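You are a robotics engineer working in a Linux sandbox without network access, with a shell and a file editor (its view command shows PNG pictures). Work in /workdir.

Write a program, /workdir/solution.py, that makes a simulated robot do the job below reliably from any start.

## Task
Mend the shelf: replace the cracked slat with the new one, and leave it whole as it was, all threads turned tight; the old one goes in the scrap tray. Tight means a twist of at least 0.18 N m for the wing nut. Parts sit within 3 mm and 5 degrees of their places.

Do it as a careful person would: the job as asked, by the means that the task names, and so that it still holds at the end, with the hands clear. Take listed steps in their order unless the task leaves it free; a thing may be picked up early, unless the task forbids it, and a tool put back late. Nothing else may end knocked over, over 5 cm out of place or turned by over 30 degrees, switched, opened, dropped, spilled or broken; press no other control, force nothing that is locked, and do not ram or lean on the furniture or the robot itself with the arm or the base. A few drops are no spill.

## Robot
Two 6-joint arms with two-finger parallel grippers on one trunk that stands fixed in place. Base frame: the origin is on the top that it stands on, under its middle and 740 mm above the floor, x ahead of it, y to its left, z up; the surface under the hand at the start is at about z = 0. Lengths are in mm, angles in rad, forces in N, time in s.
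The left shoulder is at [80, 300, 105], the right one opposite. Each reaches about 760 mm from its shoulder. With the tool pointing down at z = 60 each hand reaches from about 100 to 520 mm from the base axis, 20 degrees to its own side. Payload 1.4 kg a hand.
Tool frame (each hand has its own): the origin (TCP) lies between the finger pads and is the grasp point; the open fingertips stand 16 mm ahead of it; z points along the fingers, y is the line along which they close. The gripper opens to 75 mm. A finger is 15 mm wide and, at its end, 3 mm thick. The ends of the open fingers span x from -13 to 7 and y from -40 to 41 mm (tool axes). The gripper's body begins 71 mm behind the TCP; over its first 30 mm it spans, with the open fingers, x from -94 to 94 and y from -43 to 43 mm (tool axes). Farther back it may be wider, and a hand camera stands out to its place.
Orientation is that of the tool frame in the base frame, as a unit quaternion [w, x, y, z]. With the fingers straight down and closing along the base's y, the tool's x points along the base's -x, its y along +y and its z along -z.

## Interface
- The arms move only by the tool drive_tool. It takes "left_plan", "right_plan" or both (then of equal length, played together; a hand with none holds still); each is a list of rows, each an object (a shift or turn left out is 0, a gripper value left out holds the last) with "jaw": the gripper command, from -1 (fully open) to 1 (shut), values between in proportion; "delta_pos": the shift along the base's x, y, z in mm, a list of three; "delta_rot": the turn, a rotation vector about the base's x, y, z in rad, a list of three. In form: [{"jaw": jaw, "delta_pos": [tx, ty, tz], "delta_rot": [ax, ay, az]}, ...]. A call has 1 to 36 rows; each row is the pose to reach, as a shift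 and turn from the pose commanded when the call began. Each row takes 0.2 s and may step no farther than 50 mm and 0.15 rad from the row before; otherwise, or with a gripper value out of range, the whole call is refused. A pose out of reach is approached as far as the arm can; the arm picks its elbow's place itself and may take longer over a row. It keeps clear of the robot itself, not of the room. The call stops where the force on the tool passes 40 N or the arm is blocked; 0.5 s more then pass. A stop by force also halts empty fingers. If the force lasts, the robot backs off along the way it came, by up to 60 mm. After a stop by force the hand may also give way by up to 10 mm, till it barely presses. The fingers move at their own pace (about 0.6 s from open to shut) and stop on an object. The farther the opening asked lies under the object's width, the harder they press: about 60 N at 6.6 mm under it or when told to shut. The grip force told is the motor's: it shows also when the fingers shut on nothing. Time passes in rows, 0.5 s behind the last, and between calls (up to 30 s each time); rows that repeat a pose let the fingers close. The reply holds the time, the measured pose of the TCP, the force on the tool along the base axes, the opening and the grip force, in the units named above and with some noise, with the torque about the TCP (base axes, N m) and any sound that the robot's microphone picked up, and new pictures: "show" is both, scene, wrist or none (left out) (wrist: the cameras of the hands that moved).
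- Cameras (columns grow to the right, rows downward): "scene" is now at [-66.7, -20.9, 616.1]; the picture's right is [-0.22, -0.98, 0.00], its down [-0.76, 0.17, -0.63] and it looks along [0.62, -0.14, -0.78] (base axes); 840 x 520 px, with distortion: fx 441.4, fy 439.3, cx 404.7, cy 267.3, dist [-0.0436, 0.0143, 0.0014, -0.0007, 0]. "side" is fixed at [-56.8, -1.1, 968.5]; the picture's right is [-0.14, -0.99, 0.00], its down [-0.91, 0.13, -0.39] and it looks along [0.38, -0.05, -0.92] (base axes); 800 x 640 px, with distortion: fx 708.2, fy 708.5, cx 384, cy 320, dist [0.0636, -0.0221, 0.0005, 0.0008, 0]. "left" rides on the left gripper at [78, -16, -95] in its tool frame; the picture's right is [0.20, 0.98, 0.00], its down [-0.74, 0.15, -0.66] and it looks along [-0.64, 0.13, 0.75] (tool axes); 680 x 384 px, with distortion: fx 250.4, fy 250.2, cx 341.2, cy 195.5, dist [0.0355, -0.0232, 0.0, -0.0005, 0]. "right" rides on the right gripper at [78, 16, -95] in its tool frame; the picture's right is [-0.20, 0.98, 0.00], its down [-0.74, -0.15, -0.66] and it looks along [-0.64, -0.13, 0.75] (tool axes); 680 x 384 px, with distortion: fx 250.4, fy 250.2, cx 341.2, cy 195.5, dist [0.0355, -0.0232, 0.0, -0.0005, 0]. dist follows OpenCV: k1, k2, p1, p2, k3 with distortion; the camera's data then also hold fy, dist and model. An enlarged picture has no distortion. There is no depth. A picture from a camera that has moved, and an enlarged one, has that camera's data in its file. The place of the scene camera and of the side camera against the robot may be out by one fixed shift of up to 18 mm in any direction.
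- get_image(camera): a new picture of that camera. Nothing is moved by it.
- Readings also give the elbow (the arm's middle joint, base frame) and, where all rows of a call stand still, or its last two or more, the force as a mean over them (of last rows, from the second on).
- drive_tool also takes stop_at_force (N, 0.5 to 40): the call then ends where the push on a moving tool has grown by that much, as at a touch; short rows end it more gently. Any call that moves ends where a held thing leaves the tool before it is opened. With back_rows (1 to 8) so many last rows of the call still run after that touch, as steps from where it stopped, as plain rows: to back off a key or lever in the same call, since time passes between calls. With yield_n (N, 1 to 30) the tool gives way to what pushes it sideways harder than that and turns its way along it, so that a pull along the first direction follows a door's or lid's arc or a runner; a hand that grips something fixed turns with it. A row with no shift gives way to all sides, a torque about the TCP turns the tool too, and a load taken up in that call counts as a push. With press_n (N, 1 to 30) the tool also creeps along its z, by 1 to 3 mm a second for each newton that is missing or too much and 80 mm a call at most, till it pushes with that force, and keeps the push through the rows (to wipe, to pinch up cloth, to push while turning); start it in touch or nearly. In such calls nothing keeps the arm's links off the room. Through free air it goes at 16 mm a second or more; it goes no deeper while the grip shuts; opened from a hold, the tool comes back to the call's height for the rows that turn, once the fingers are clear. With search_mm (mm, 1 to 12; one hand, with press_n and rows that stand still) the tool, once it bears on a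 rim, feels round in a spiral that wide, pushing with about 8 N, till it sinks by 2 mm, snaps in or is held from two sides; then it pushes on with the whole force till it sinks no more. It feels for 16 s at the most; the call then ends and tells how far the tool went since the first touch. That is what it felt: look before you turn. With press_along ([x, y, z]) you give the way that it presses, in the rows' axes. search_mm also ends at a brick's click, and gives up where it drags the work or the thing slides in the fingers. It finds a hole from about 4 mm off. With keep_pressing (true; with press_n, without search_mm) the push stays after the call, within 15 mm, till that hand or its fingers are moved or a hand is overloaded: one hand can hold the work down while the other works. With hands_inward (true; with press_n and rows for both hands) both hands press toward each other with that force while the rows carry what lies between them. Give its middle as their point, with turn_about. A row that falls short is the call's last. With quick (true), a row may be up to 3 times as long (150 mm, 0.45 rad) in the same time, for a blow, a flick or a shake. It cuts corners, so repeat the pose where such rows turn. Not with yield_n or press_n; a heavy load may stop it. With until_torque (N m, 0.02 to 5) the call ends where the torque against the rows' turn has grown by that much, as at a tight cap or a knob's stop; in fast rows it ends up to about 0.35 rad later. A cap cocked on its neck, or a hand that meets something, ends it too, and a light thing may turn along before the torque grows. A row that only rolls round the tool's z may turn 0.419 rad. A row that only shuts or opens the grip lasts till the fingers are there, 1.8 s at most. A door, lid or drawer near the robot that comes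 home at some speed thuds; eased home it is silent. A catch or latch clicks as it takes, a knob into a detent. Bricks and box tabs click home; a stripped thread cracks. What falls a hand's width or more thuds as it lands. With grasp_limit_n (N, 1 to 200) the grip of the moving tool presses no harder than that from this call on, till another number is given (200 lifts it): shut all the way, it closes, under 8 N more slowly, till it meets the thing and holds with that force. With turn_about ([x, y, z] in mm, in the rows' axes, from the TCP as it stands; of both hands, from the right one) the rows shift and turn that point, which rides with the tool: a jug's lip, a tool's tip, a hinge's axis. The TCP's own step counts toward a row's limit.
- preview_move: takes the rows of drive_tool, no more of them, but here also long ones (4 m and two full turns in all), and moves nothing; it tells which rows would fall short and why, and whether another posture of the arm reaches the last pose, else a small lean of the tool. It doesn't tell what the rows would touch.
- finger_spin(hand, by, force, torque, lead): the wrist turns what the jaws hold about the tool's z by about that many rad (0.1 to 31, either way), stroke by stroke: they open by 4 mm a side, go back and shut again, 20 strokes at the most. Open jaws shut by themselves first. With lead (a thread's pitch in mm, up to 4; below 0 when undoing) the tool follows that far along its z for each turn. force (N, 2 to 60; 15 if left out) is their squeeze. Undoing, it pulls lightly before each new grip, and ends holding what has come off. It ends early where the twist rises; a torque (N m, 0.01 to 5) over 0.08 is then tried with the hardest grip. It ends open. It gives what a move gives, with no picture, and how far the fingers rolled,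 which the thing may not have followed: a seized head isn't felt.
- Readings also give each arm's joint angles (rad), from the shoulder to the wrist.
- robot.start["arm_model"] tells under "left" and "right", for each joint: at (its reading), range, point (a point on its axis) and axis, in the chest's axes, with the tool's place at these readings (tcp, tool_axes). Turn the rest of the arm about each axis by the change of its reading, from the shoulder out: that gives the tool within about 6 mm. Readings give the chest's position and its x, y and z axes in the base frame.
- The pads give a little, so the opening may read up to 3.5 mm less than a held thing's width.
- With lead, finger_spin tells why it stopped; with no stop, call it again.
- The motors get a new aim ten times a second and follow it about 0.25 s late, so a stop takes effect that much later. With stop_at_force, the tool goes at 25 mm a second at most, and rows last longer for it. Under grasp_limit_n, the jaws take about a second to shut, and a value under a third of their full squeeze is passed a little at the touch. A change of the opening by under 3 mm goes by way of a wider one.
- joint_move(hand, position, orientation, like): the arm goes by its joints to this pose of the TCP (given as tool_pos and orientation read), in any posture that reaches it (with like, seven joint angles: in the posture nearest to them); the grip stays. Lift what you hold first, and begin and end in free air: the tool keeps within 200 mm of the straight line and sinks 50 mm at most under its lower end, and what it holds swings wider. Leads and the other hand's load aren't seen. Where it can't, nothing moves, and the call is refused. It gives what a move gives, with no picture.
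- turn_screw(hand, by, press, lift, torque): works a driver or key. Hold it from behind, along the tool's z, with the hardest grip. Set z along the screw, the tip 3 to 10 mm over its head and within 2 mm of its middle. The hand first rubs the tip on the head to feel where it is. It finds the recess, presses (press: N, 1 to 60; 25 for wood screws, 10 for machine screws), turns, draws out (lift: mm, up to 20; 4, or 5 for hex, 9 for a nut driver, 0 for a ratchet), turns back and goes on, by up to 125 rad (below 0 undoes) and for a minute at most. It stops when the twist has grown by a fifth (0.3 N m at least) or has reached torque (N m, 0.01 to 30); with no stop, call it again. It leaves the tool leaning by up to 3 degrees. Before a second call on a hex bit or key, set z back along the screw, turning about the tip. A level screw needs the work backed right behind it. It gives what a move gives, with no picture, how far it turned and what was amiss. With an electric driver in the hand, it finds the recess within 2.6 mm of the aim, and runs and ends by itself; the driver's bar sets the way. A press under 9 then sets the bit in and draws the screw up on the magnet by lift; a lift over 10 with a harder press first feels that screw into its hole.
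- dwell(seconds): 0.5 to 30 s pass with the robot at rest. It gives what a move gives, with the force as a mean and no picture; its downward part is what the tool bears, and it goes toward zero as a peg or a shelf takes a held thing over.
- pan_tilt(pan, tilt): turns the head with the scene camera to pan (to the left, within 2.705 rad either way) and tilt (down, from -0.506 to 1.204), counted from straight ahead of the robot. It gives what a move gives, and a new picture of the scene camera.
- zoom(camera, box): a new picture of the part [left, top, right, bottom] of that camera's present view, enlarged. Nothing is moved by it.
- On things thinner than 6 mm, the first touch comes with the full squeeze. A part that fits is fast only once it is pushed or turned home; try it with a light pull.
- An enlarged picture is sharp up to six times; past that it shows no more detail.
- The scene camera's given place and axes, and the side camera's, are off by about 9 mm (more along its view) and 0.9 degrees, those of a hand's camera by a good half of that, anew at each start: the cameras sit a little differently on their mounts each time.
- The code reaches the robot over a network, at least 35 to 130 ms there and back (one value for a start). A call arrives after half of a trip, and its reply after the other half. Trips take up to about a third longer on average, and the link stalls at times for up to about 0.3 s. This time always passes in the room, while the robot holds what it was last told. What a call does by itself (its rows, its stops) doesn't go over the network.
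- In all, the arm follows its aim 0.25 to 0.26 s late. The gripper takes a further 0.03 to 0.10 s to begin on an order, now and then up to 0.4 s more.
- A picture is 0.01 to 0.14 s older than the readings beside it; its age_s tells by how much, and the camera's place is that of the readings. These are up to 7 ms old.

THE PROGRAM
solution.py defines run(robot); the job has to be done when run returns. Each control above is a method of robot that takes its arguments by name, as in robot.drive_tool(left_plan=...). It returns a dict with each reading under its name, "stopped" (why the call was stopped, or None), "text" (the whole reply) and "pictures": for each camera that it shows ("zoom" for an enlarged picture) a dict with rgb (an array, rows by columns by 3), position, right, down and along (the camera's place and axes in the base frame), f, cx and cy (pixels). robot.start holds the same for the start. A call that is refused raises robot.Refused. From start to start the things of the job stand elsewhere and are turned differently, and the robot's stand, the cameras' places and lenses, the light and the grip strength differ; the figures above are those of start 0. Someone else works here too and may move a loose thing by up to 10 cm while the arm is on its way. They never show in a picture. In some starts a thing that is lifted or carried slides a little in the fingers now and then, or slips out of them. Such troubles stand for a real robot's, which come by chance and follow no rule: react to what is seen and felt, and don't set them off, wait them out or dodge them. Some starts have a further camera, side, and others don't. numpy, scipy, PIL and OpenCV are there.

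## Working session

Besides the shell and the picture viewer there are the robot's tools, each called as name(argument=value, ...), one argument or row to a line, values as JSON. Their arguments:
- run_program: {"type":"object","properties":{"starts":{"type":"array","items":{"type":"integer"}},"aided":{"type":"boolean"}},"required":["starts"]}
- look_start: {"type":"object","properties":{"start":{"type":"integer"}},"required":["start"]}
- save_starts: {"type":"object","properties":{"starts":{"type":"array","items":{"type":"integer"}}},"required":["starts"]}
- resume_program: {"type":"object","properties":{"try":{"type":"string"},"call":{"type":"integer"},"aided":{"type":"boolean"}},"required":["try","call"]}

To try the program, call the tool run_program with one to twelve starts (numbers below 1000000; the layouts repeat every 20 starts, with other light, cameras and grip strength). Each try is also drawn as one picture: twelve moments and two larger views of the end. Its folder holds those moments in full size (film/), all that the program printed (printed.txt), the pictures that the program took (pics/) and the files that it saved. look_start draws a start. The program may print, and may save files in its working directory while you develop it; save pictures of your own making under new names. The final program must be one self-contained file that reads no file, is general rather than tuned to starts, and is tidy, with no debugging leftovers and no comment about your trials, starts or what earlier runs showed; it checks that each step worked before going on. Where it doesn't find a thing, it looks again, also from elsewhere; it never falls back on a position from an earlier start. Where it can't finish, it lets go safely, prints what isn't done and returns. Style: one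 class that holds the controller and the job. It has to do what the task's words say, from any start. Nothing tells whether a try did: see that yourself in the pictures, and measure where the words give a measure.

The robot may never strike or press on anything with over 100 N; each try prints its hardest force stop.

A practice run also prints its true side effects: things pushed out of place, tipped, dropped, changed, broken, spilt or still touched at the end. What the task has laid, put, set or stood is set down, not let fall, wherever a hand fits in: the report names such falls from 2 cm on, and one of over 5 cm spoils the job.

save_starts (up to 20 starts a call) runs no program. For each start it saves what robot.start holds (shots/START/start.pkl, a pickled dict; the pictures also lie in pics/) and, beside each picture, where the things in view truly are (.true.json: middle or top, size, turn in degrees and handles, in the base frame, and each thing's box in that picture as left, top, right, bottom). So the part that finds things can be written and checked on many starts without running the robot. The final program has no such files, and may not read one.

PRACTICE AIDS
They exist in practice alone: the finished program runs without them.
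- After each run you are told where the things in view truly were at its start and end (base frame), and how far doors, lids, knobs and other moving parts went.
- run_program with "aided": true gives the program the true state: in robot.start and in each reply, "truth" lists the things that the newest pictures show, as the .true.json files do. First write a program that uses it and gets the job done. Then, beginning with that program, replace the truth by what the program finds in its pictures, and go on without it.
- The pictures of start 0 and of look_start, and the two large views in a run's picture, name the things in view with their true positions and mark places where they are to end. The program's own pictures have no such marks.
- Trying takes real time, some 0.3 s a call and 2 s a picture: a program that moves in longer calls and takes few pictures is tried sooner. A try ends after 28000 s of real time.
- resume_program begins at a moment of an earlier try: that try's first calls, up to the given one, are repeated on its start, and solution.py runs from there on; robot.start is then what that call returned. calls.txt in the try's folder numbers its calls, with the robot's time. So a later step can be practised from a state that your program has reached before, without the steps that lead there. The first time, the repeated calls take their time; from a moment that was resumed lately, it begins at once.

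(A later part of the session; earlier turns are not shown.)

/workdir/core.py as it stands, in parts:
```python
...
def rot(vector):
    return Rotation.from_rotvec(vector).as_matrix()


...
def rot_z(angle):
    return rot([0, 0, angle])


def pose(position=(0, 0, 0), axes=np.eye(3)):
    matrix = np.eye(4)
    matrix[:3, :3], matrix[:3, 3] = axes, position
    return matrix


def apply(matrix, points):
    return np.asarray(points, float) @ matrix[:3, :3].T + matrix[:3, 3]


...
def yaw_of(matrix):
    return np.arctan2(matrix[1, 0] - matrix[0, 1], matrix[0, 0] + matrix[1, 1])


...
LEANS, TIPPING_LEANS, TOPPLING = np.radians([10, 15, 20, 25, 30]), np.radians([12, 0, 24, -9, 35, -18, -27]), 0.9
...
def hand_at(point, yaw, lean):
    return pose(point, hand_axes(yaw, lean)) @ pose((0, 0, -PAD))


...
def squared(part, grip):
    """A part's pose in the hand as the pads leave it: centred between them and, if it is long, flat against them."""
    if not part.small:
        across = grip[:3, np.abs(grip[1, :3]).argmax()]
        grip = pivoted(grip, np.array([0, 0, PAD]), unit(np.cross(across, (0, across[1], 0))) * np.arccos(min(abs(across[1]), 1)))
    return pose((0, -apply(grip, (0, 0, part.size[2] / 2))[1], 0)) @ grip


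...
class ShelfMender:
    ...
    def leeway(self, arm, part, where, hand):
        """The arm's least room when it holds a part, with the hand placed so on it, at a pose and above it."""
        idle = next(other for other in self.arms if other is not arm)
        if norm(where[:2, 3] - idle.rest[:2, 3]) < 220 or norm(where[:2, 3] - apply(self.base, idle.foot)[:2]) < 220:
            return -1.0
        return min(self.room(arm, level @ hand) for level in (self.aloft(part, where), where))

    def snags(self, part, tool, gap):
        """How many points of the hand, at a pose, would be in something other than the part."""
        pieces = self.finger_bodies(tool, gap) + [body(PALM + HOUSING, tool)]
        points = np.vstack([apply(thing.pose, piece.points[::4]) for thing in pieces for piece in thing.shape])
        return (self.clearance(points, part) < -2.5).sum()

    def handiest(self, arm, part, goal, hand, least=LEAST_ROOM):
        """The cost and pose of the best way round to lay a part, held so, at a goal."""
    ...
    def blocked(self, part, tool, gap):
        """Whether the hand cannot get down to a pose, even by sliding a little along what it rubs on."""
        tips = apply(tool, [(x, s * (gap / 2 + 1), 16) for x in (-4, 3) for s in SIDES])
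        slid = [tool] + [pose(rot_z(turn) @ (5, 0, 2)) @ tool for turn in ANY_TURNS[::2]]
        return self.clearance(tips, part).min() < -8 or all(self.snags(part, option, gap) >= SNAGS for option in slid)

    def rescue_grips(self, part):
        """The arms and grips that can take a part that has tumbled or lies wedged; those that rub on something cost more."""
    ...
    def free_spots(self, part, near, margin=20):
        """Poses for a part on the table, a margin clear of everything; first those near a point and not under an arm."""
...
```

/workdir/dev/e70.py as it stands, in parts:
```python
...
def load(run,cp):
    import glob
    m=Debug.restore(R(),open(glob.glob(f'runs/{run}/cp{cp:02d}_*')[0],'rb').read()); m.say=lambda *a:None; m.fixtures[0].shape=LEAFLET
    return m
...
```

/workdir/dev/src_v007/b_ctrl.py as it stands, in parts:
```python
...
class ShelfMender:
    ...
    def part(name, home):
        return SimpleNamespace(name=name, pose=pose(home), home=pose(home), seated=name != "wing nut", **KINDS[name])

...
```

```bash
cd /workdir && ls runs | tail -14; for r in 022_start29 022_start143; do echo == $r; cat runs/$r/printed.txt | cut -c1-200 | tail -20; tail -25 runs/$r/log.txt | cut -c1-200; ls runs/$r; done; cat dev/e70.py; cat dev/e81.py
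```

```text
021_start7
021_start8
022_start143
022_start20
022_start21
022_start22
022_start24
022_start26
022_start29
022_start30
022_start33
022_start35
022_start36
022_start38
== 022_start29
Looking again: test drop.
Looking again: test drop.
Stopped: the batten lies where it cannot be gripped.  Not done: taking off the wing nuts, collars and battens; laying the cracked slat in the scrap tray; picking up what fell into the frame; putting i
404 1001s     look v125 r x1.0 True 0.67/403 [-0.1  0.6 -0.2 -0.   0.  -0.1]
404 1001s     fit v125 batten True 0.53/37 0.45/40 [94.0 1.3 32.2 y0.0 t0.2] true [95.  0. 32.] y0 t0
406 1007s    < reach None [-0.4  0.6 -0.8  0.1  0.1 -0. ]
407 1008s    < grasp None [94.0 1.3 32.2 y0.0 t0.2] true [95.  0. 32.] y0 t0 gap 27.7 F [-2.8 -1.7 -0.2] Tz 0.00
408 1011s     < ease None [-0.6 -1.8 -4.1 -0.5  0.4 -0.2][93.0 -0.6 42.1 y-0.2 t0.5] true [94. -1. 41.] y0 t1 gap 27.7 F [-7.8 -3.7 -3.3] Tz 0.00
409 1011s      look v126 r x1.0 True 0.75/366 [ 0.1 -0.2  0.1  0.  -0.   0. ]
409 1011s    < lifts True [93.1 -0.8 42.1 y-0.1 t0.5] true [94. -1. 41.] y0 t1 gap 27.7 F [-7.8 -3.7 -3.3] Tz 0.00
411 1013s     look v127 r x1.0 True 0.55/298 [-0.1  0.   0.   0.   0.1 -0. ]
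411 1013s     fit v127 batten True 0.84/93 [94.3 0.4 87.6 y0.1 t0.2] true [95. -1. 86.] y0 t0
411 1013s   < hoist None [94.3 0.4 87.6 y0.1 t0.2] true [95. -1. 86.] y0 t0 gap 27.7 F [-6.3 -2.5 -3.1] Tz 0.01
413 1017s     look v128 r x1.0 True 0.55/301 [ 0.1 -0.2 -0.3 -0.  -0.1  0. ]
413 1017s     fit v128 batten True 0.88/97 [100.6 0.1 80.2 y0.0 t0.3] true [102.  -1.  79.] y0 t0
413 1017s   < carry None [100.6 0.1 80.2 y0.0 t0.3] true [102.  -1.  79.] y0 t0 gap 27.7 F [2.4 1.1 0.1] Tz 0.03
413 1017s  !! DROP batten 6.410393253034988 [100.6 0.1 80.2 y0.0 t0.3] true [102.  -1.  79.] y0 t0
415 1020s   > empty_hand
417 1025s   > search batten
419 1034s     look v129 r x1.0 True 0.71/371 [ 0.6 -0.2  0.4  0.1 -0.1  0. ]
419 1034s     on_table 0.88 [134.3 0.4 0.0 y0.0 t0.0]
419 1034s     choose v129 batten True 0.98/96 0.97/104 0.78/80 guess [94.3 0.4 32.0 y0.1 t0.0] [141.3 -1.7 14.2 y3.5 t89.3] true [148.   0.   0.] y1 t90
421 1039s     look v130 r x1.0 True 0.77/364 [ 0.2 -0.3  0.4 -0.  -0.  -0. ]
421 1039s     on_table 0.85 [145.3 6.3 0.0 y0.0 t0.0]
421 1039s     choose v130 batten True 0.95/116 0.94/114 0.93/113 guess [141.3 -1.7 19.0 y3.5 t89.3] [140.4 -0.2 15.2 y1.8 t89.3] true [148.   0.   0.] y1 t90
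421 1039s   > plan_rescue batten
421 1039s   !! SETBACK in plan_rescue the batten lies where it cannot be gripped (gap 74.8)
421 1039s  > empty_hand
calls.txt
cp01_call0.pkl
cp02_call27.pkl
cp03_call99.pkl
cp04_call114.pkl
cp05_call294.pkl
cp06_call309.pkl
cp07_call334.pkl
cp08_call358.pkl
cp09_call398.pkl
film
film.png
log.txt
pics
printed.txt
solution.py
v001.pkl
v002.pkl
v003.pkl
v004.pkl
v005.pkl
v006.pkl
v007.pkl
v008.pkl
v009.pkl
v010.pkl
v011.pkl
v012.pkl
v013.pkl
v014.pkl
v015.pkl
v016.pkl
v017.pkl
v018.pkl
v019.pkl
v020.pkl
v021.pkl
v022.pkl
v023.pkl
v024.pkl
v025.pkl
v026.pkl
v027.pkl
v028.pkl
v029.pkl
v030.pkl
v031.pkl
v032.pkl
v033.pkl
v034.pkl
v035.pkl
v036.pkl
v037.pkl
v038.pkl
v039.pkl
v040.pkl
v041.pkl
v042.pkl
v043.pkl
v044.pkl
v045.pkl
v046.pkl
v047.pkl
v048.pkl
v049.pkl
v050.pkl
v051.pkl
v052.pkl
v053.pkl
v054.pkl
v055.pkl
v056.pkl
v057.pkl
v058.pkl
v059.pkl
v060.pkl
v061.pkl
v062.pkl
v063.pkl
v064.pkl
v065.pkl
v066.pkl
v067.pkl
v068.pkl
v069.pkl
v070.pkl
v071.pkl
v072.pkl
v073.pkl
v074.pkl
v075.pkl
v076.pkl
v077.pkl
v078.pkl
v079.pkl
v080.pkl
v081.pkl
v082.pkl
v083.pkl
v084.pkl
v085.pkl
v086.pkl
v087.pkl
v088.pkl
v089.pkl
v090.pkl
v091.pkl
v092.pkl
v093.pkl
v094.pkl
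v095.pkl
v096.pkl
v097.pkl
v098.pkl
v099.pkl
v100.pkl
v101.pkl
v102.pkl
v103.pkl
v104.pkl
v105.pkl
v106.pkl
v107.pkl
v108.pkl
v109.pkl
v110.pkl
v111.pkl
v112.pkl
v113.pkl
v114.pkl
v115.pkl
v116.pkl
v117.pkl
v118.pkl
v119.pkl
v120.pkl
v121.pkl
v122.pkl
v123.pkl
v124.pkl
v125.pkl
v126.pkl
v127.pkl
v128.pkl
v129.pkl
v130.pkl
== 022_start143
Looking again: test drop.
Looking again: test drop.
Looking again: the batten is not where it was.
Stopped: the batten lies where it cannot be gripped.  Not done: taking off the wing nuts, collars and battens; laying the cracked slat in the scrap tray; picking up what fell into the frame; putting i
401 1003s   > empty_hand
403 1008s   > search batten
405 1016s     look v124 r x1.0 True 0.73/412 [ 1.1  0.2  1.1  0.1 -0.1  0. ]
405 1016s     on_table 0.88 [133.2 0.8 0.0 y0.0 t0.0]
405 1016s     choose v124 batten True 0.71/49 0.68/47 0.68/42 guess [93.2 0.8 32.0 y0.1 t0.0] [140.9 0.1 14.9 y0.9 t90.2] true 
407 1022s     look v125 r x1.0 True 0.73/358 [-0.  -0.1  0.2 -0.1  0.   0. ]
407 1022s     on_table 0.89 [136.9 0.1 0.0 y6.0 t0.0]
407 1022s     choose v125 batten True 0.70/53 0.68/53 0.64/46 guess [140.9 0.1 16.6 y0.9 t90.2] [139.1 3.3 17.2 y-3.2 t91.8] true 
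407 1022s   > plan_rescue batten
407 1022s   > pick batten
410 1036s     look v126 r x1.0 True 0.60/652 [ 1.1  0.  -1.  -0.3  0.2 -0.2]
410 1036s     fit v126 batten True 0.46/71 0.55/82 [143.5 3.5 17.2 y-1.3 t91.8] true 
413 1045s    < reach None [-0.  -0.3  0.1  0.2  0.1  0. ]
414 1049s    < ease None [ 0.4  0.1  6.3  0.  -0.4 -0.1] gap 28.8 F [-10.   -2.4   2.5] Tz -0.26
415 1049s     look v127 r x1.0 True 0.58/458 [-0.7  1.2  0.8  0.   0.1  0.1]
415 1049s     fit v127 batten False 0.04/4 0.35/40 [143.5 3.5 17.2 y-1.3 t91.8] true 
415 1049s   !! SETBACK in pick the batten is not where it was (gap 28.8)
415 1049s   > empty_hand
417 1054s   > search batten
420 1063s     look v128 r x1.0 True 0.70/383 [ 0.1 -1.   0.5  0.1 -0.2 -0. ]
420 1063s     on_table 0.83 [143.5 3.5 0.0 y4.7 t0.0]
420 1063s     choose v128 batten True 0.61/54 0.60/52 0.60/55 guess [143.5 3.5 22.6 y-1.3 t91.8] [141.4 -0.4 18.6 y3.0 t93.0] true 
420 1063s   > plan_rescue batten
420 1063s   !! SETBACK in plan_rescue the batten lies where it cannot be gripped (gap 74.9)
420 1063s  > empty_hand
calls.txt
cp01_call0.pkl
cp02_call27.pkl
cp03_call113.pkl
cp04_call128.pkl
cp05_call282.pkl
cp06_call296.pkl
cp07_call323.pkl
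cp08_call348.pkl
cp09_call387.pkl
film
film.png
log.txt
pics
printed.txt
solution.py
v001.pkl
v002.pkl
v003.pkl
v004.pkl
v005.pkl
v006.pkl
v007.pkl
v008.pkl
v009.pkl
v010.pkl
v011.pkl
v012.pkl
v013.pkl
v014.pkl
v015.pkl
v016.pkl
v017.pkl
v018.pkl
v019.pkl
v020.pkl
v021.pkl
v022.pkl
v023.pkl
v024.pkl
v025.pkl
v026.pkl
v027.pkl
v028.pkl
v029.pkl
v030.pkl
v031.pkl
v032.pkl
v033.pkl
v034.pkl
v035.pkl
v036.pkl
v037.pkl
v038.pkl
v039.pkl
v040.pkl
v041.pkl
v042.pkl
v043.pkl
v044.pkl
v045.pkl
v046.pkl
v047.pkl
v048.pkl
v049.pkl
v050.pkl
v051.pkl
v052.pkl
v053.pkl
v054.pkl
v055.pkl
v056.pkl
v057.pkl
v058.pkl
v059.pkl
v060.pkl
v061.pkl
v062.pkl
v063.pkl
v064.pkl
v065.pkl
v066.pkl
v067.pkl
v068.pkl
v069.pkl
v070.pkl
v071.pkl
v072.pkl
v073.pkl
v074.pkl
v075.pkl
v076.pkl
v077.pkl
v078.pkl
v079.pkl
v080.pkl
v081.pkl
v082.pkl
v083.pkl
v084.pkl
v085.pkl
v086.pkl
v087.pkl
v088.pkl
v089.pkl
v090.pkl
v091.pkl
v092.pkl
v093.pkl
v094.pkl
v095.pkl
v096.pkl
v097.pkl
v098.pkl
v099.pkl
v100.pkl
v101.pkl
v102.pkl
v103.pkl
v104.pkl
v105.pkl
v106.pkl
v107.pkl
v108.pkl
v109.pkl
v110.pkl
v111.pkl
v112.pkl
v113.pkl
v114.pkl
v115.pkl
v116.pkl
v117.pkl
v118.pkl
v119.pkl
v120.pkl
v121.pkl
v122.pkl
v123.pkl
v124.pkl
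v125.pkl
v126.pkl
v127.pkl
v128.pkl
import sys,pickle,time,io
exec(open('core.py').read()); exec(open('dev/dbg.py').read())
class R:
    start={}; Refused=Exception
def load(run,cp):
    import glob
    m=Debug.restore(R(),open(glob.glob(f'runs/{run}/cp{cp:02d}_*')[0],'rb').read()); m.say=lambda *a:None; m.fixtures[0].shape=LEAFLET
    return m
if __name__=='__main__':
    m=load('017_start103',9)
    b=m.battens[1]; b.seated=False
    for x,z,r in ((124,19,0),(128,19,0),(138,17,0),(138,17,12),(138,17,25),(144,7,0)):
        b.pose=pose((x,-1,z),rot_z(0.035)@rot((0,np.radians(r),0)))@pose((0,0,-7))
        out=[]
        for arm in m.arms:
            for h in b.holds:
                for lean in (*LEANS,0,*-LEANS[::2]):
                    hand=hand_at(h.point,h.yaw,lean); room=m.leeway(arm,b,b.pose,hand)
                    if room>LEAST_ROOM:
                        out.append((arm.name[0],h.point[1],round(np.degrees(h.yaw)),round(np.degrees(lean)),round(room,2),[int(m.snags(b,b.pose@hand,g)) for g in (43,34)])); break
        print(x,z,r,m.plan_move(b,b.pose,b.pose) is not None,[tuple(map(str,o)) for o in out])
from e70 import *
import glob
from multiprocessing import Pool
def one(run):
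    cp=sorted(int(f.split('cp')[1].split('_')[0]) for f in glob.glob(f'runs/{run}/cp*'))[1]
    m=load(run,cp); out=run+' '+str(inv(m.base)[:2,3].round())
    for p in m.nuts+m.collars: p.pose=pose((-900,0,0))
    for p in m.parts:
        if p.name in KINDS: p.__dict__.update(KINDS[p.name])
    for k,side in ((1,1),(0,-1)):
      b=m.battens[k]; b.seated=False; out+='\n  '
      for x,z,r in BESIDE_STUD+[(120,19,1.57)]:
        if side<0 and r<1: continue
        b.pose=rolled(b,pose((side*x,0,z)),side*r); t=time.time()
        try:
            plan,st=m.plan_stage(b,berth(m.table,next(m.parking(b))))
            g=m.handiest(plan.arm,b,m.goal_of(st),inv(squared(b,inv(plan.hand))))[1]
            out+=' | %d,%.1f: %s y%d gap%d %s %.0fs'%(side*x,r,plan.arm.name[0],plan.hold.point[1],plan.gap,show(g),time.time()-t)
        except Setback as e: out+=' | %d,%.1f: NONE %.0fs'%(side*x,r,time.time()-t)
      b.pose=b.home
    print(out,flush=True)
Pool(2).map(one,[r[5:] for r in sorted(glob.glob('runs/020_*'))],1)
```

View /workdir/runs/022_start29/film.png

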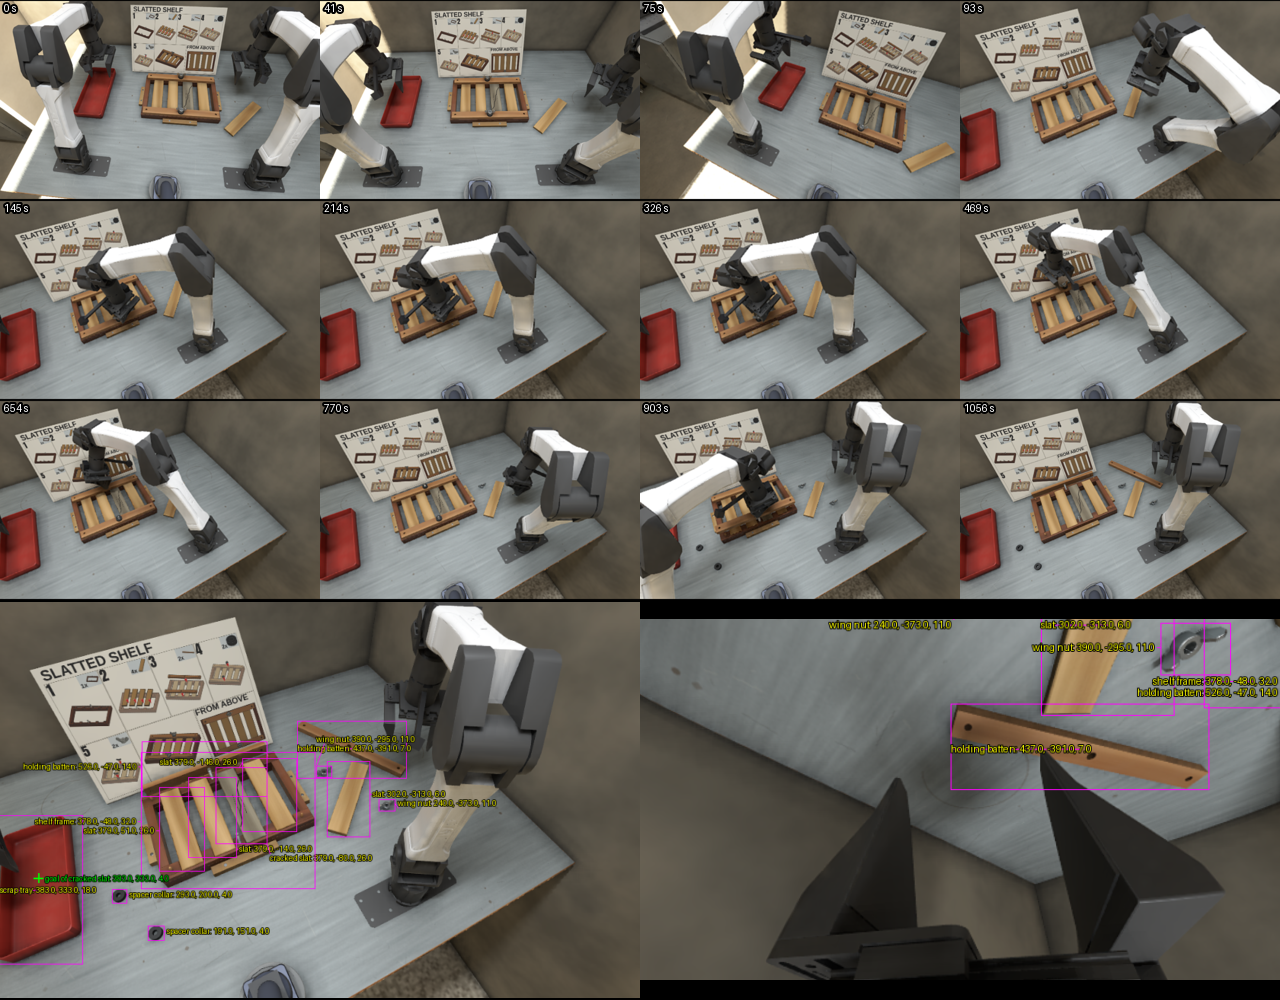

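```bash
cd /workdir && cat > dev/e90.py <<'EOF'
from e70 import *
for run,P in (('022_start29',(140.4,-0.2,15.2,1.8,89.3)),('022_start143',(141.4,-0.4,18.6,3.0,93))):
    m=load(run,9)
    b=m.battens[1]; b.seated=False
    b.pose=pose(P[:3],rot_z(np.radians(P[3]))@rot((0,np.radians(P[4]),0)))
    print(run, inv(m.base)[:2,3].round(), 'middle',apply(b.pose,(0,0,7)))
    heading=np.arctan2(b.pose[1,2],b.pose[0,2])
    for hold,lean in product(b.side_holds,TIPPING_LEANS):
        point=apply(b.pose,hold.point)
        hand=inv(b.pose)@hand_at(point,heading+hold.yaw,lean)@pose((0,0,-6))
        for arm in m.arms:
            r=m.leeway(arm,b,b.pose,hand)
            if r>0.0:
                print(arm.name,hold.point[1],round(np.degrees(hold.yaw)),round(np.degrees(lean)),round(r,2),[(int(m.snags(b,b.pose@hand,g)),bool(m.blocked(b,b.pose@hand,g))) for g in (29,22)])
    print(len(list(m.rescue_grips(b))))
    spots=list(islice(m.free_spots(b,b.pose[:3,3],20),30)); print([(s[:2,3].round().tolist(),round(np.degrees(yaw_of(s)))) for s in spots])
EOF
python3 dev/e90.py
```

```text
022_start29 [381. -60.] middle [147.4   0.   15.3]
right -35.0 -90 -27 0.01 [(5, False), (5, False)]
left 35.0 90 -27 0.01 [(0, False), (0, False)]
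left 80.0 90 -27 0.1 [(0, False), (0, False)]
2
[([-165.0, 0.0], 0), ([-190.0, 0.0], 0), ([-190.0, -25.0], 0), ([-215.0, 0.0], 0), ([-215.0, -25.0], 0), ([-215.0, -50.0], 0), ([-240.0, 0.0], 0), ([-240.0, -25.0], 0), ([-240.0, 25.0], 0), ([-240.0, -50.0], 0), ([-240.0, 50.0], 0), ([-240.0, 50.0], 30), ([-215.0, -75.0], 0), ([-240.0, 75.0], 0), ([-240.0, 75.0], 30), ([-240.0, 100.0], 0), ([-240.0, 100.0], 30), ([-240.0, 125.0], 0), ([-265.0, 50.0], 0), ([-240.0, 150.0], 0), ([-265.0, 75.0], 0), ([-240.0, 175.0], 0), ([60.0, -425.0], -60), ([35.0, -425.0], -60), ([-240.0, -75.0], 0), ([-215.0, -100.0], 0), ([-165.0, -400.0], 30), ([-240.0, 200.0], 0), ([-190.0, -400.0], 0), ([-165.0, -425.0], 30)]
022_start143 [393. -60.] middle [148.4  -0.   18.2]
right 0.0 -90 -27 0.03 [(5, False), (5, False)]
right -35.0 -90 -27 0.04 [(7, False), (7, False)]
left 35.0 90 -27 0.01 [(0, False), (0, False)]
right -80.0 -90 -27 0.01 [(14, False), (14, False)]
left 80.0 90 -27 0.1 [(0, False), (0, False)]
4
[([-165.0, 0.0], 0), ([-165.0, -25.0], 0), ([-165.0, -50.0], 0), ([-165.0, -75.0], 0), ([-165.0, -100.0], 0), ([-165.0, -125.0], 0), ([-290.0, 50.0], 0), ([-290.0, 75.0], 0), ([-90.0, -425.0], 60), ([-115.0, -425.0], 60), ([-165.0, -400.0], 30), ([-140.0, -425.0], 60), ([-190.0, -375.0], 0), ([-190.0, -400.0], 0), ([-190.0, -400.0], 90), ([-165.0, -425.0], 90), ([-165.0, -425.0], 30), ([-190.0, -425.0], 0), ([-190.0, -425.0], 90), ([-190.0, -425.0], -60), ([-215.0, -400.0], 0), ([-215.0, -425.0], 0), ([-190.0, -350.0], 0), ([-240.0, -425.0], 0), ([-190.0, -325.0], 0), ([-215.0, -375.0], 0), ([-240.0, -400.0], 0), ([-240.0, -400.0], -30), ([-190.0, -300.0], 0), ([-215.0, -350.0], 0)]
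```

```bash
cd /workdir && cat > dev/e91.py <<'EOF'
from e70 import *
for run,P in (('022_start29',(140.4,-0.2,15.2,1.8,89.3)),('022_start143',(141.4,-0.4,18.6,3.0,93))):
    m=load(run,9)
    b=m.battens[1]; b.seated=False
    b.pose=pose(P[:3],rot_z(np.radians(P[3]))@rot((0,np.radians(P[4]),0)))
    print(run, inv(m.base)[:2,3].round(), 'middle',apply(b.pose,(0,0,7)))
    print([(p.name,p.pose[:2,3].round().tolist()) for p in m.parts], [(k.part.name,k.pose[:2,3]) for k in m.bookings])
    t=time.time()
    spots=list(m.free_spots(b,b.pose[:3,3],20)); print(len(spots),time.time()-t)
    for plan in m.rescue_grips(b):
        ok=[(i,s[:2,3].round().tolist(),round(np.degrees(yaw_of(s)))) for i,s in enumerate(spots) if m.handiest(plan.arm,b,s,inv(squared(b,inv(plan.hand))))[0]<np.inf]
        print(plan.arm.name,plan.hold.point,plan.gap,len(ok),ok[:8],time.time()-t)
EOF
python3 dev/e91.py; grep -c . runs/022_start38/log.txt; grep -n 'SETBACK\|DROP' runs/022_start38/log.txt | cut -c1-170
```

```text
022_start29 [381. -60.] middle [147.4   0.   15.3]
[('slat', [0.0, -99.0]), ('cracked slat', [0.0, -33.0]), ('slat', [0.0, 33.0]), ('slat', [0.0, 99.0]), ('batten', [61.0, -345.0]), ('batten', [140.0, -0.0]), ('collar', [-188.0, 198.0]), ('collar', [-86.0, 249.0]), ('wing nut', [13.0, -249.0]), ('wing nut', [-139.0, -326.0]), ('scrap tray', [-2.0, 380.0]), ('slat', [-77.0, -268.0])] [('cracked slat', array([ -2., 380.])), ('batten', array([-190.,    0.]))]
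64 1.901132583618164
left [ 0. 80.  7.] 29.0 2 [(50, [-190.0, 425.0], 0), (53, [-190.0, 400.0], 0)] 2.2326290607452393
left [ 0. 80.  7.] 22.0 2 [(50, [-190.0, 425.0], 0), (53, [-190.0, 400.0], 0)] 2.3237357139587402
022_start143 [393. -60.] middle [148.4  -0.   18.2]
[('slat', [0.0, -99.0]), ('cracked slat', [0.0, -33.0]), ('slat', [0.0, 33.0]), ('slat', [0.0, 99.0]), ('batten', [-238.0, 27.0]), ('batten', [141.0, -0.0]), ('collar', [-188.0, 200.0]), ('collar', [-59.0, 249.0]), ('wing nut', [-113.0, -250.0]), ('wing nut', [-138.0, -327.0]), ('scrap tray', [-2.0, 384.0]), ('slat', [7.0, -354.0])] [('cracked slat', array([ -2., 384.])), ('batten', array([-190.,    0.]))]
46 1.8625259399414062
right [  0. -35.   7.] 29.0 4 [(19, [-190.0, -425.0], -60), (22, [-190.0, -350.0], 0), (24, [-190.0, -325.0], 0), (27, [-240.0, -400.0], -30)] 2.111506462097168
right [  0. -35.   7.] 22.0 4 [(19, [-190.0, -425.0], -60), (22, [-190.0, -350.0], 0), (24, [-190.0, -325.0], 0), (27, [-240.0, -400.0], -30)] 2.26098895072937
left [ 0. 80.  7.] 29.0 1 [(34, [-190.0, 400.0], 0)] 2.475032091140747
left [ 0. 80.  7.] 22.0 1 [(34, [-190.0, 400.0], 0)] 2.5459940433502197
1524
362:385 923s  !! DROP batten 10.762482383734485 [-82.7 -1.5 87.6 y0.0 t0.7] true [-83.  -2.  87.] y0 t0
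413:426 1031s  !! DROP batten 4.428012550923223 [99.8 1.4 81.0 y0.2 t0.4] true [100.   1.  79.] y0 t0
423:436 1068s   !! SETBACK in pick the batten is not where it was (gap 28.6)
437:449 1110s   !! SETBACK in pick the batten is not where it was (gap 35.7)
459:469 1180s   !! SETBACK in pick the batten sticks (gap 13.0)
488:494 1262s    !! SETBACK in carry the right arm is blocked (gap 13.3)
498:499 1271s     !! SETBACK in carry the right arm is blocked (gap 13.3)
507:504 1278s     !! SETBACK in carry the right arm is blocked (gap 13.3)
554:527 1355s   !! SETBACK in place the batten does not go down (gap 30.3)
677:588 1506s    !! SETBACK in hoist the slat slipped out of the fingers (gap 0.2)
```

```bash
cd /workdir && dev/L 022_start38 426 530 | cut -c1-170; grep -n -i 'short\|block' runs/022_start38/calls.txt | head -12 | cut -c1-260; cat dev/x_bat.py dev/x_full.py
```

```text
426 1031s     fit v134 batten True 0.83/94 [99.8 1.4 81.0 y0.2 t0.4] true [100.   1.  79.] y0 t0
426 1031s   < carry None [99.8 1.4 81.0 y0.2 t0.4] true [100.   1.  79.] y0 t0 gap 27.7 F [ 2.9 -1.7  1.1] Tz 0.03
426 1031s  !! DROP batten 4.428012550923223 [99.8 1.4 81.0 y0.2 t0.4] true [100.   1.  79.] y0 t0
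428 1034s   > empty_hand
430 1039s   > search batten
432 1047s     on_table 0.92 [140.2 1.6 0.0 y0.2 t0.0]
432 1047s     choose v135 batten True 0.88/41 0.88/41 0.88/41 guess [92.2 1.6 32.0 y-0.1 t0.0] [129.0 1.0 13.0 y2.3 t89.9] true [139.  -1.   0.] y2 t148
432 1047s   > plan_rescue batten
432 1047s   > pick batten
436 1068s     fit v136 batten False 0.12/8 0.33/24 [129.0 1.0 13.0 y2.3 t89.9] true [139.  -1.   0.] y2 t148
436 1068s   !! SETBACK in pick the batten is not where it was (gap 28.6)
436 1068s   > empty_hand
438 1073s   > search batten
441 1083s     on_table 0.94 [137.0 9.0 0.0 y2.3 t0.0]
441 1083s     choose v137 batten True 0.82/40 0.80/40 0.78/38 guess [129.0 1.0 26.0 y2.3 t89.9] [131.7 4.5 12.0 y-1.1 t2.7] true [139.  -1.   0.] y2 t148
441 1083s   > plan_rescue batten
441 1083s   > pick batten
444 1098s     fit v138 batten True 0.21/15 0.69/44 [135.7 0.7 12.2 y0.4 t2.6] true [139.  -1.   0.] y2 t148
447 1107s    < reach None [-0.3 -0.4 -0.4 -0.1  0.2  0.1]
448 1110s    < ease None [-0.6 -0.3  1.3  0.1  0.3 -0.1] gap 35.7 F [ 1.1 -0.5  0.2] Tz 0.02
449 1110s     fit v139 batten False 0.40/36 0.39/27 0.34/22 [135.7 0.7 12.2 y0.4 t2.6] true [139.  -1.   0.] y2 t148
449 1110s   !! SETBACK in pick the batten is not where it was (gap 35.7)
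449 1110s   > empty_hand
451 1116s   > search batten
453 1121s     on_table 0.94 [139.7 8.7 0.0 y0.4 t0.0]
453 1121s     choose v140 batten True 0.88/66 0.88/66 0.88/65 guess [135.7 0.7 6.0 y0.4 t31.3] [138.5 2.5 6.9 y1.7 t30.7] true [141.  -1.   0.] y1 t146
453 1121s   > plan_rescue batten
453 1121s   > pick batten
457 1144s     fit v141 batten True 0.89/93 [136.7 0.7 7.2 y1.7 t30.7] true [141.  -1.   0.] y1 t146
459 1150s    < reach None [-0.1 -0.6 -0.2 -0.1  0.1 -0.1]
460 1153s    < ease None [-2.  -1.6 10.7 -0.9 -0.  -0.2] gap 42.4 F [ 4.7 -0.8  4. ] Tz -0.01
461 1153s     fit v142 batten True 0.84/90 [137.4 0.2 7.2 y1.7 t30.7] true [142.   0.   0.] y2 t141
464 1162s    < reach None [ 0.3 -1.9  3.5 -0.5 -0.  -0.1]
465 1164s    < grasp None [137.4 0.2 7.2 y1.7 t30.7] true [148.  -4.   0.] y2 t92 gap 13.0 F [-4.2  1.1  3.6] Tz 0.02
466 1168s     < ease None [  0.5   0.7 -11.4   0.2   0.5   0.2][154.9 1.4 14.1 y0.5 t90.8] true [148.  -3.   0.] y2 t91 gap 13.0 F [ 0.9 -1.  -0.9] Tz 0.04
467 1171s     < ease None [ 0.7  0.1  0.6  0.  -0.1  0.1][155.2 0.7 12.5 y0.6 t91.5] true [149.  -3.   0.] y2 t92 gap 13.0 F [1.  0.8 3. ] Tz 0.03
467 1171s    < lifts False [155.2 0.7 12.5 y0.6 t91.5] true [149.  -3.   0.] y2 t92 gap 13.0 F [1.  0.8 3. ] Tz 0.03
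468 1175s     < ease None [  0.5   5.2 -17.7   2.2   1.    0.4][155.8 6.9 19.7 y-1.3 t90.6] true [149.   3.   0.] y2 t91 gap 13.0 F [ 3.2 -0.2 -0.2] Tz 0.02
469 1180s     < ease None [ 0.7  2.1  0.1  0.2 -0.   0.3][156.4 2.9 12.3 y0.7 t91.6] true [149.  -2.   0.] y2 t91 gap 13.0 F [-3.7  0.9  2.4] Tz 0.03
469 1180s    < lifts False [156.4 2.9 12.3 y0.7 t91.6] true [149.  -2.   0.] y2 t91 gap 13.0 F [-3.7  0.9  2.4] Tz 0.03
469 1180s   !! SETBACK in pick the batten sticks (gap 13.0)
469 1180s   > empty_hand
471 1185s   > search batten
474 1196s     on_table 0.82 [147.8 10.9 0.0 y0.7 t0.0]
474 1196s     choose v143 batten True 0.99/128 0.99/128 0.99/127 guess [155.8 6.9 23.9 y-1.3 t90.6] [143.1 -1.6 13.9 y2.0 t89.2] true [150.  -2.   0.] y2 t90
474 1196s   > plan_rescue batten
474 1196s   > pick batten
478 1217s     fit v144 batten True 0.67/118 0.66/98 0.65/114 [143.6 -2.0 14.1 y1.9 t89.2] true [150.  -2.   0.] y2 t90
479 1221s    < reach None [-1.9  0.8  1.2 -0.1  0.3 -0.1]
480 1225s    < ease None [-1.2  0.9 11.5  0.3 -0.  -0.1] gap 28.9 F [-5.6 -0.9  2.9] Tz -0.20
481 1225s     fit v145 batten True 0.45/92 0.44/86 0.43/87 [143.4 -2.1 14.2 y1.9 t89.2] true [150.  -2.   0.] y2 t90
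484 1234s    < reach None [-2.4  0.2 -1.2 -0.   0.4  0. ]
485 1236s    < grasp None [143.4 -2.1 14.2 y1.9 t89.2] true [150.  -2.   0.] y2 t90 gap 13.3 F [2.  1.  2.2] Tz -0.05
486 1239s     < ease None [  1.6  -0.9 -10.   -0.8  -0.1   0.2][144.8 -3.2 16.9 y1.2 t89.8] true [152.  -4.   0.] y2 t90 gap 13.3 F [-6.3 -1.5 -0.6] Tz 0.04
487 1242s     < ease None [ 3.4 -0.1  0.2  0.3 -0.6  0.1][146.9 -2.2 14.7 y2.2 t89.2] true [154.  -3.   0.] y2 t91 gap 13.3 F [0.6 0.  2.7] Tz -0.01
487 1242s    < lifts False [146.9 -2.2 14.7 y2.2 t89.2] true [154.  -3.   0.] y2 t91 gap 13.3 F [0.6 0.  2.7] Tz -0.01
488 1247s     < ease None [  1.2  -1.7 -13.1  -1.2   0.3   0.1][147.9 -4.2 27.8 y1.2 t89.5] true [155.  -5.  10.] y2 t90 gap 13.3 F [-3.6 -0.7 -1.7] Tz -0.01
489 1247s    < lifts True [148.4 -5.2 27.5 y1.2 t89.5] true [155.  -5.  10.] y2 t90 gap 13.3 F [-3.6 -0.7 -1.7] Tz -0.01
489 1247s   > place right
491 1250s      fit v147 batten True 0.82/91 0.81/89 0.81/91 [149.3 -5.4 95.9 y1.6 t86.9] true [155.  -5.  80.] y2 t93
491 1250s    < hoist None [149.3 -5.4 95.9 y1.6 t86.9] true [155.  -5.  80.] y2 t93 gap 13.3 F [-2.6  0.1 -2.9] Tz 0.00
492 1250s    !! drive_tool None ['the right forearm leant on something, up to 25 N']
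493 1258s    !! drive_tool None ['the right forearm leant on something, up to 44 N', 'hardest press of base, trunk or arm so far: 44 N']
494 1261s    !! drive_tool stopped in row 3 (right hand): the arm was blocked (forearm on something outside); the commanded pose is now the measured one ['the right forea
494 1262s    !! SETBACK in carry the right arm is blocked (gap 13.3)
494 1262s   > empty_hand
494 1262s    > place right
495 1262s     !! drive_tool None ['the right forearm leant on something, up to 14 N', 'hardest press of base, trunk or arm so far: 45 N']
496 1264s       look v148 r x1.0 False 0.00/0 0.00/0 [-1.   0.5  0.1  0.   0.1  0. ]
496 1264s       fit v148 batten True 0.83/89 [4.7 -330.3 101.7 y-26.3 t95.5] true [  11. -334.   78.] y-26 t84
496 1264s     < hoist None [4.7 -330.3 101.7 y-26.3 t95.5] true [  11. -334.   78.] y-26 t84 gap 13.3 F [-2.   1.7  3.1] Tz 0.02
497 1264s     !! drive_tool None ['the right forearm leant on something, up to 28 N', 'hardest press of base, trunk or arm so far: 45 N']
498 1267s     !! drive_tool None ['the right forearm leant on something, up to 47 N', 'hardest press of base, trunk or arm so far: 47 N']
499 1270s     !! drive_tool stopped in row 3 (right hand): the arm was blocked (forearm on something outside); the commanded pose is now the measured one ['the right fore
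499 1271s     !! SETBACK in carry the right arm is blocked (gap 13.3)
499 1271s    > place right
500 1271s     !! drive_tool None ['the right forearm leant on something, up to 8 N', 'hardest press of base, trunk or arm so far: 47 N']
501 1273s       look v149 r x1.0 False 0.00/0 0.00/0 [-0.  0.  0.  0.  0.  0.]
501 1273s       fit v149 batten True 0.80/89 [-1.1 -326.1 103.2 y-25.9 t98.7] true [   5. -330.   80.] y-27 t81
501 1273s     < hoist None [-1.1 -326.1 103.2 y-25.9 t98.7] true [   5. -330.   80.] y-27 t81 gap 13.3 F [-0.1  1.4  1.9] Tz 0.00
502 1273s     !! drive_tool stopped in row 6 (right hand): the arm was blocked; the commanded pose is now the measured one ['the right forearm leant on something, up to 2
503 1274s     !! drive_tool stopped in row 7 (right hand): the arm was blocked; the commanded pose is now the measured one ['the right forearm leant on something, up to 3
504 1276s     !! drive_tool stopped in row 7 (right hand): the arm was blocked; the commanded pose is now the measured one ['the right forearm leant on something, up to 1
504 1278s     !! SETBACK in carry the right arm is blocked (gap 13.3)
505 1278s    !! drive_tool None ['the right forearm leant on something, up to 14 N', 'hardest press of base, trunk or arm so far: 47 N']
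506 1287s    !! drive_tool None ['the right forearm leant on something, up to 10 N', 'hardest press of base, trunk or arm so far: 47 N']
506 1295s    < ease None [ 3.9  3.9  6.5  1.4 -1.6 -0.2][-21.4 -333.5 34.6 y-25.6 t84.4] true [ -15. -338.   15.] y-28 t95 gap 13.3 F [-0.9  2.1  1.2] Tz 0.03
507 1295s   !! drive_tool None ['hardest press of base, trunk or arm so far: 47 N']
508 1296s   !! drive_tool None ['the right forearm leant on something, up to 5 N', 'hardest press of base, trunk or arm so far: 47 N']
508 1299s   > search batten
509 1299s   !! drive_tool None ['hardest press of base, trunk or arm so far: 47 N']
510 1307s     on_table 0.98 [-28.5 -335.0 0.0 y-19.6 t0.0]
510 1307s     choose v150 batten False 0.43/68 0.43/69 guess [-28.5 -335.0 0.0 y-19.6 t0.0] [-21.4 -333.5 34.6 y-25.6 t84.4] true [ -28. -331.    0.] y-21 t146
510 1307s     choose v150 batten True 0.88/107 0.87/104 0.85/76 guess [-24.5 -339.0 25.3 y-27.7 t84.7] [-30.1 -329.8 8.1 y-20.5 t33.6] true [ -28. -331.    0.] y-21 t146
510 1307s   > plan_rescue batten
510 1307s   > pick batten
511 1307s   !! drive_tool None ['hardest press of base, trunk or arm so far: 47 N']
512 1321s     fit v151 batten True 0.97/102 [-31.4 -329.3 8.3 y-20.7 t33.6] true [ -28. -331.    0.] y-21 t146
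513 1321s    !! drive_tool None ['hardest press of base, trunk or arm so far: 47 N']
514 1324s    !! drive_tool None ['hardest press of base, trunk or arm so far: 47 N']
514 1326s    < reach None [ 1.1 -0.6 -0.4  0.  -0.2  0.1]
515 1326s    !! drive_tool None ['hardest press of base, trunk or arm so far: 47 N']
515 1330s    < ease None [ 1.6  0.8  1.7  0.1 -0.4  0.2] gap 43.0 F [-1.7  0.   0.2] Tz -0.03
516 1330s     fit v152 batten True 0.97/108 [-31.4 -329.6 8.8 y-20.7 t33.5] true [ -28. -331.    0.] y-21 t146
517 1330s    !! drive_tool None ['hardest press of base, trunk or arm so far: 47 N']
517 1333s    < reach None [ 0.4  0.1  0.2  0.  -0.1  0.1]
518 1333s    !! drive_tool None ['hardest press of base, trunk or arm so far: 47 N']
518 1334s    < grasp None [-31.4 -329.6 8.8 y-20.7 t33.5] true [ -27. -332.    0.] y-21 t146 gap 30.3 F [ 0.4 -0.7  0.7] Tz 0.09
519 1334s     !! drive_tool None ['hardest press of base, trunk or arm so far: 47 N']
519 1338s     < ease None [-2.6  0.1 -4.5  0.1  1.   0.2][-29.9 -331.1 16.9 y-20.4 t0.9] true [ -30. -331.    9.] y-21 t145 gap 30.3 F [ 0.7 -0.2 -1.8] Tz 0.04
520 1338s    < lifts True [-30.0 -331.2 16.8 y-20.4 t0.9] true [ -30. -331.    9.] y-21 t145 gap 30.3 F [ 0.7 -0.2 -1.8] Tz 0.04
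520 1338s   > place right
521 1338s    !! drive_tool None ['hardest press of base, trunk or arm so far: 47 N']
522 1341s      fit v154 batten True 0.73/82 0.70/73 0.69/68 [-29.4 -330.3 82.7 y-20.6 t1.2] true [ -28. -331.   73.] y-21 t145
522 1341s    < hoist None [-29.4 -330.3 82.7 y-20.6 t1.2] true [ -28. -331.   73.] y-21 t145 gap 30.3 F [-1.1 -0.2 -4. ] Tz 0.01
523 1341s    !! drive_tool None ['hardest press of base, trunk or arm so far: 47 N']
524 1346s      fit v155 batten True 0.72/78 0.70/78 0.70/76 [-12.9 -400.6 84.8 y-60.7 t0.7] true [ -13. -401.   74.] y-60 t146
524 1346s    < carry None [-12.9 -400.6 84.8 y-60.7 t0.7] true [ -13. -401.   74.] y-60 t146 gap 30.3 F [ 0.2  0.2 -0.4] Tz -0.02
525 1346s    !! drive_tool None ['hardest press of base, trunk or arm so far: 47 N']
525 1351s    < reach None [-1.5 -1.   0.5 -0.3 -0.3  0.1]
526 1351s    !! drive_tool None ['hardest press of base, trunk or arm so far: 47 N']
526 1353s    < ease None [-0.4 -0.6  7.4 -0.5 -0.2  0.2][-15.3 -400.8 8.8 y-59.8 t0.6] true [ -15. -402.    0.] y-59 t146 gap 30.3 F [-1.2  0.4  3.3] Tz 0.08
527 1353s    !! drive_tool None ['hardest press of base, trunk or arm so far: 47 N']
527 1355s    < ease None [-0.3 -0.5 14.  -0.5 -0.2  0.2][-15.2 -400.7 8.5 y-59.8 t0.6] true [ -15. -402.    0.] y-59 t146 gap 30.3 F [-0.9 -0.2  9.1] Tz 0.09
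527 1355s   !! SETBACK in place the batten does not go down (gap 30.3)
527 1355s   > empty_hand
528 1355s     !! drive_tool None ['hardest press of base, trunk or arm so far: 47 N']
528 1360s     < ease None [-1.5  1.4 -3.3  0.3  0.7  0.2][-16.9 -399.2 17.2 y-59.6 t0.5] true [ -17. -400.    7.] y-59 t145 gap 30.3 F [ 3.1 -0.9 -0.4] Tz 0.00
529 1360s    < lifts True [-16.9 -399.4 17.0 y-59.6 t0.5] true [ -17. -400.    7.] y-59 t145 gap 30.3 F [ 3.1 -0.9 -0.4] Tz 0.00
529 1360s    > place right
530 1360s     !! drive_tool None ['hardest press of base, trunk or arm so far: 47 N']


class Enough(Exception): pass


class Dropper(Debug):
    def send(self, arm, aims, gap=None, **o):
        if self.readings['time'] > 1800: raise Enough
        if self.readings['time'] > self.limit:
            self.limit = 1e9
            raise Enough
        return super().send(arm, aims, gap, **o)

    def trial(self, part, dx):
        if getattr(part, 'lost', False): return
        try:
            self.limit = self.readings['time'] + 400
            if self.working.held is not part:
                self.pick(part, self.plan_return(part, part.pose))
            arm = self.working
            self.hoist(arm)
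            self.carry(arm, pose((dx, 0, 0)) @ self.handiest(arm, part, part.home, inv(arm.grip))[1])
            self.say('!! DROP', part.name, dx, self.about(part))
            arm.held = None
            self.send(arm, [arm.aim] * 4, gap=self.opening(arm) + 8)
            self.send(arm, [arm.aim] * 3, gap=0)
            self.checkpoint(50 + self.robot.calls)
            self.empty_hand()
            self.search(part)
            self.say('!! LANDED', part.name, self.about(part))
            self.set_aside(part)
            self.say('!! RECOVERED', part.name, self.about(part))
        except (Setback, Enough) as e:
            self.say('!! LOST', part.name, e, self.about(part))
            part.lost, self.limit, self.depth = True, 1e9, 0
            self.empty_hand()
        self.limit = 1e9

    def take_apart(self):
        k = int(self.rng.uniform() > 0.3); s = 2 * k - 1
        nut, collar, batten = self.nuts[k], self.collars[k], self.battens[k]
        self.unscrew(nut, nut.plan)
        self.set_aside(nut)
        self.set_aside(collar)
        self.trial(batten, -s * self.rng.uniform(7, 10))
        for _ in range(5):
            self.trial(batten, s * self.rng.uniform(4, 12))
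        raise Enough


def run(robot):
    m = Dropper(robot)
    m.rng, m.limit = np.random.default_rng(int(abs(sum(robot.start['left_tool_pos'])) * 100)), 1e9
    try: m.mend()
    except Enough: print('enough')

class Dropper(Debug):
    def place(self, arm, place):
        part = arm.held
        if part.shape is BATTEN and getattr(part, 'when', None) == place.snug and abs(arm.grip[1, 2]) < 0.5:
            part.when, s = None, np.sign(part.home[0, 3])
            dx = -s * self.rng.uniform(6, 11) if s < 0 or self.rng.uniform() < 0.35 else s * self.rng.uniform(4, 12)
            cost, goal = self.handiest(arm, part, part.home, inv(arm.grip))
            self.hoist(arm)
            self.carry(arm, pose((dx, 0, 0)) @ goal)
            self.say('!! DROP', part.name, dx, self.about(part))
            arm.held = None
            self.send(arm, [arm.aim] * 4, gap=self.opening(arm) + 8)
            self.send(arm, [arm.aim] * 3, gap=0)
            raise Setback('test drop')
        return super().place(arm, place)


def run(robot):
    m = Dropper(robot)
    m.rng = np.random.default_rng(int(abs(sum(robot.start['left_tool_pos'])) * 100) + 1)
    for b in m.battens: b.when = bool(m.rng.uniform() < 0.5)
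    m.mend()
```

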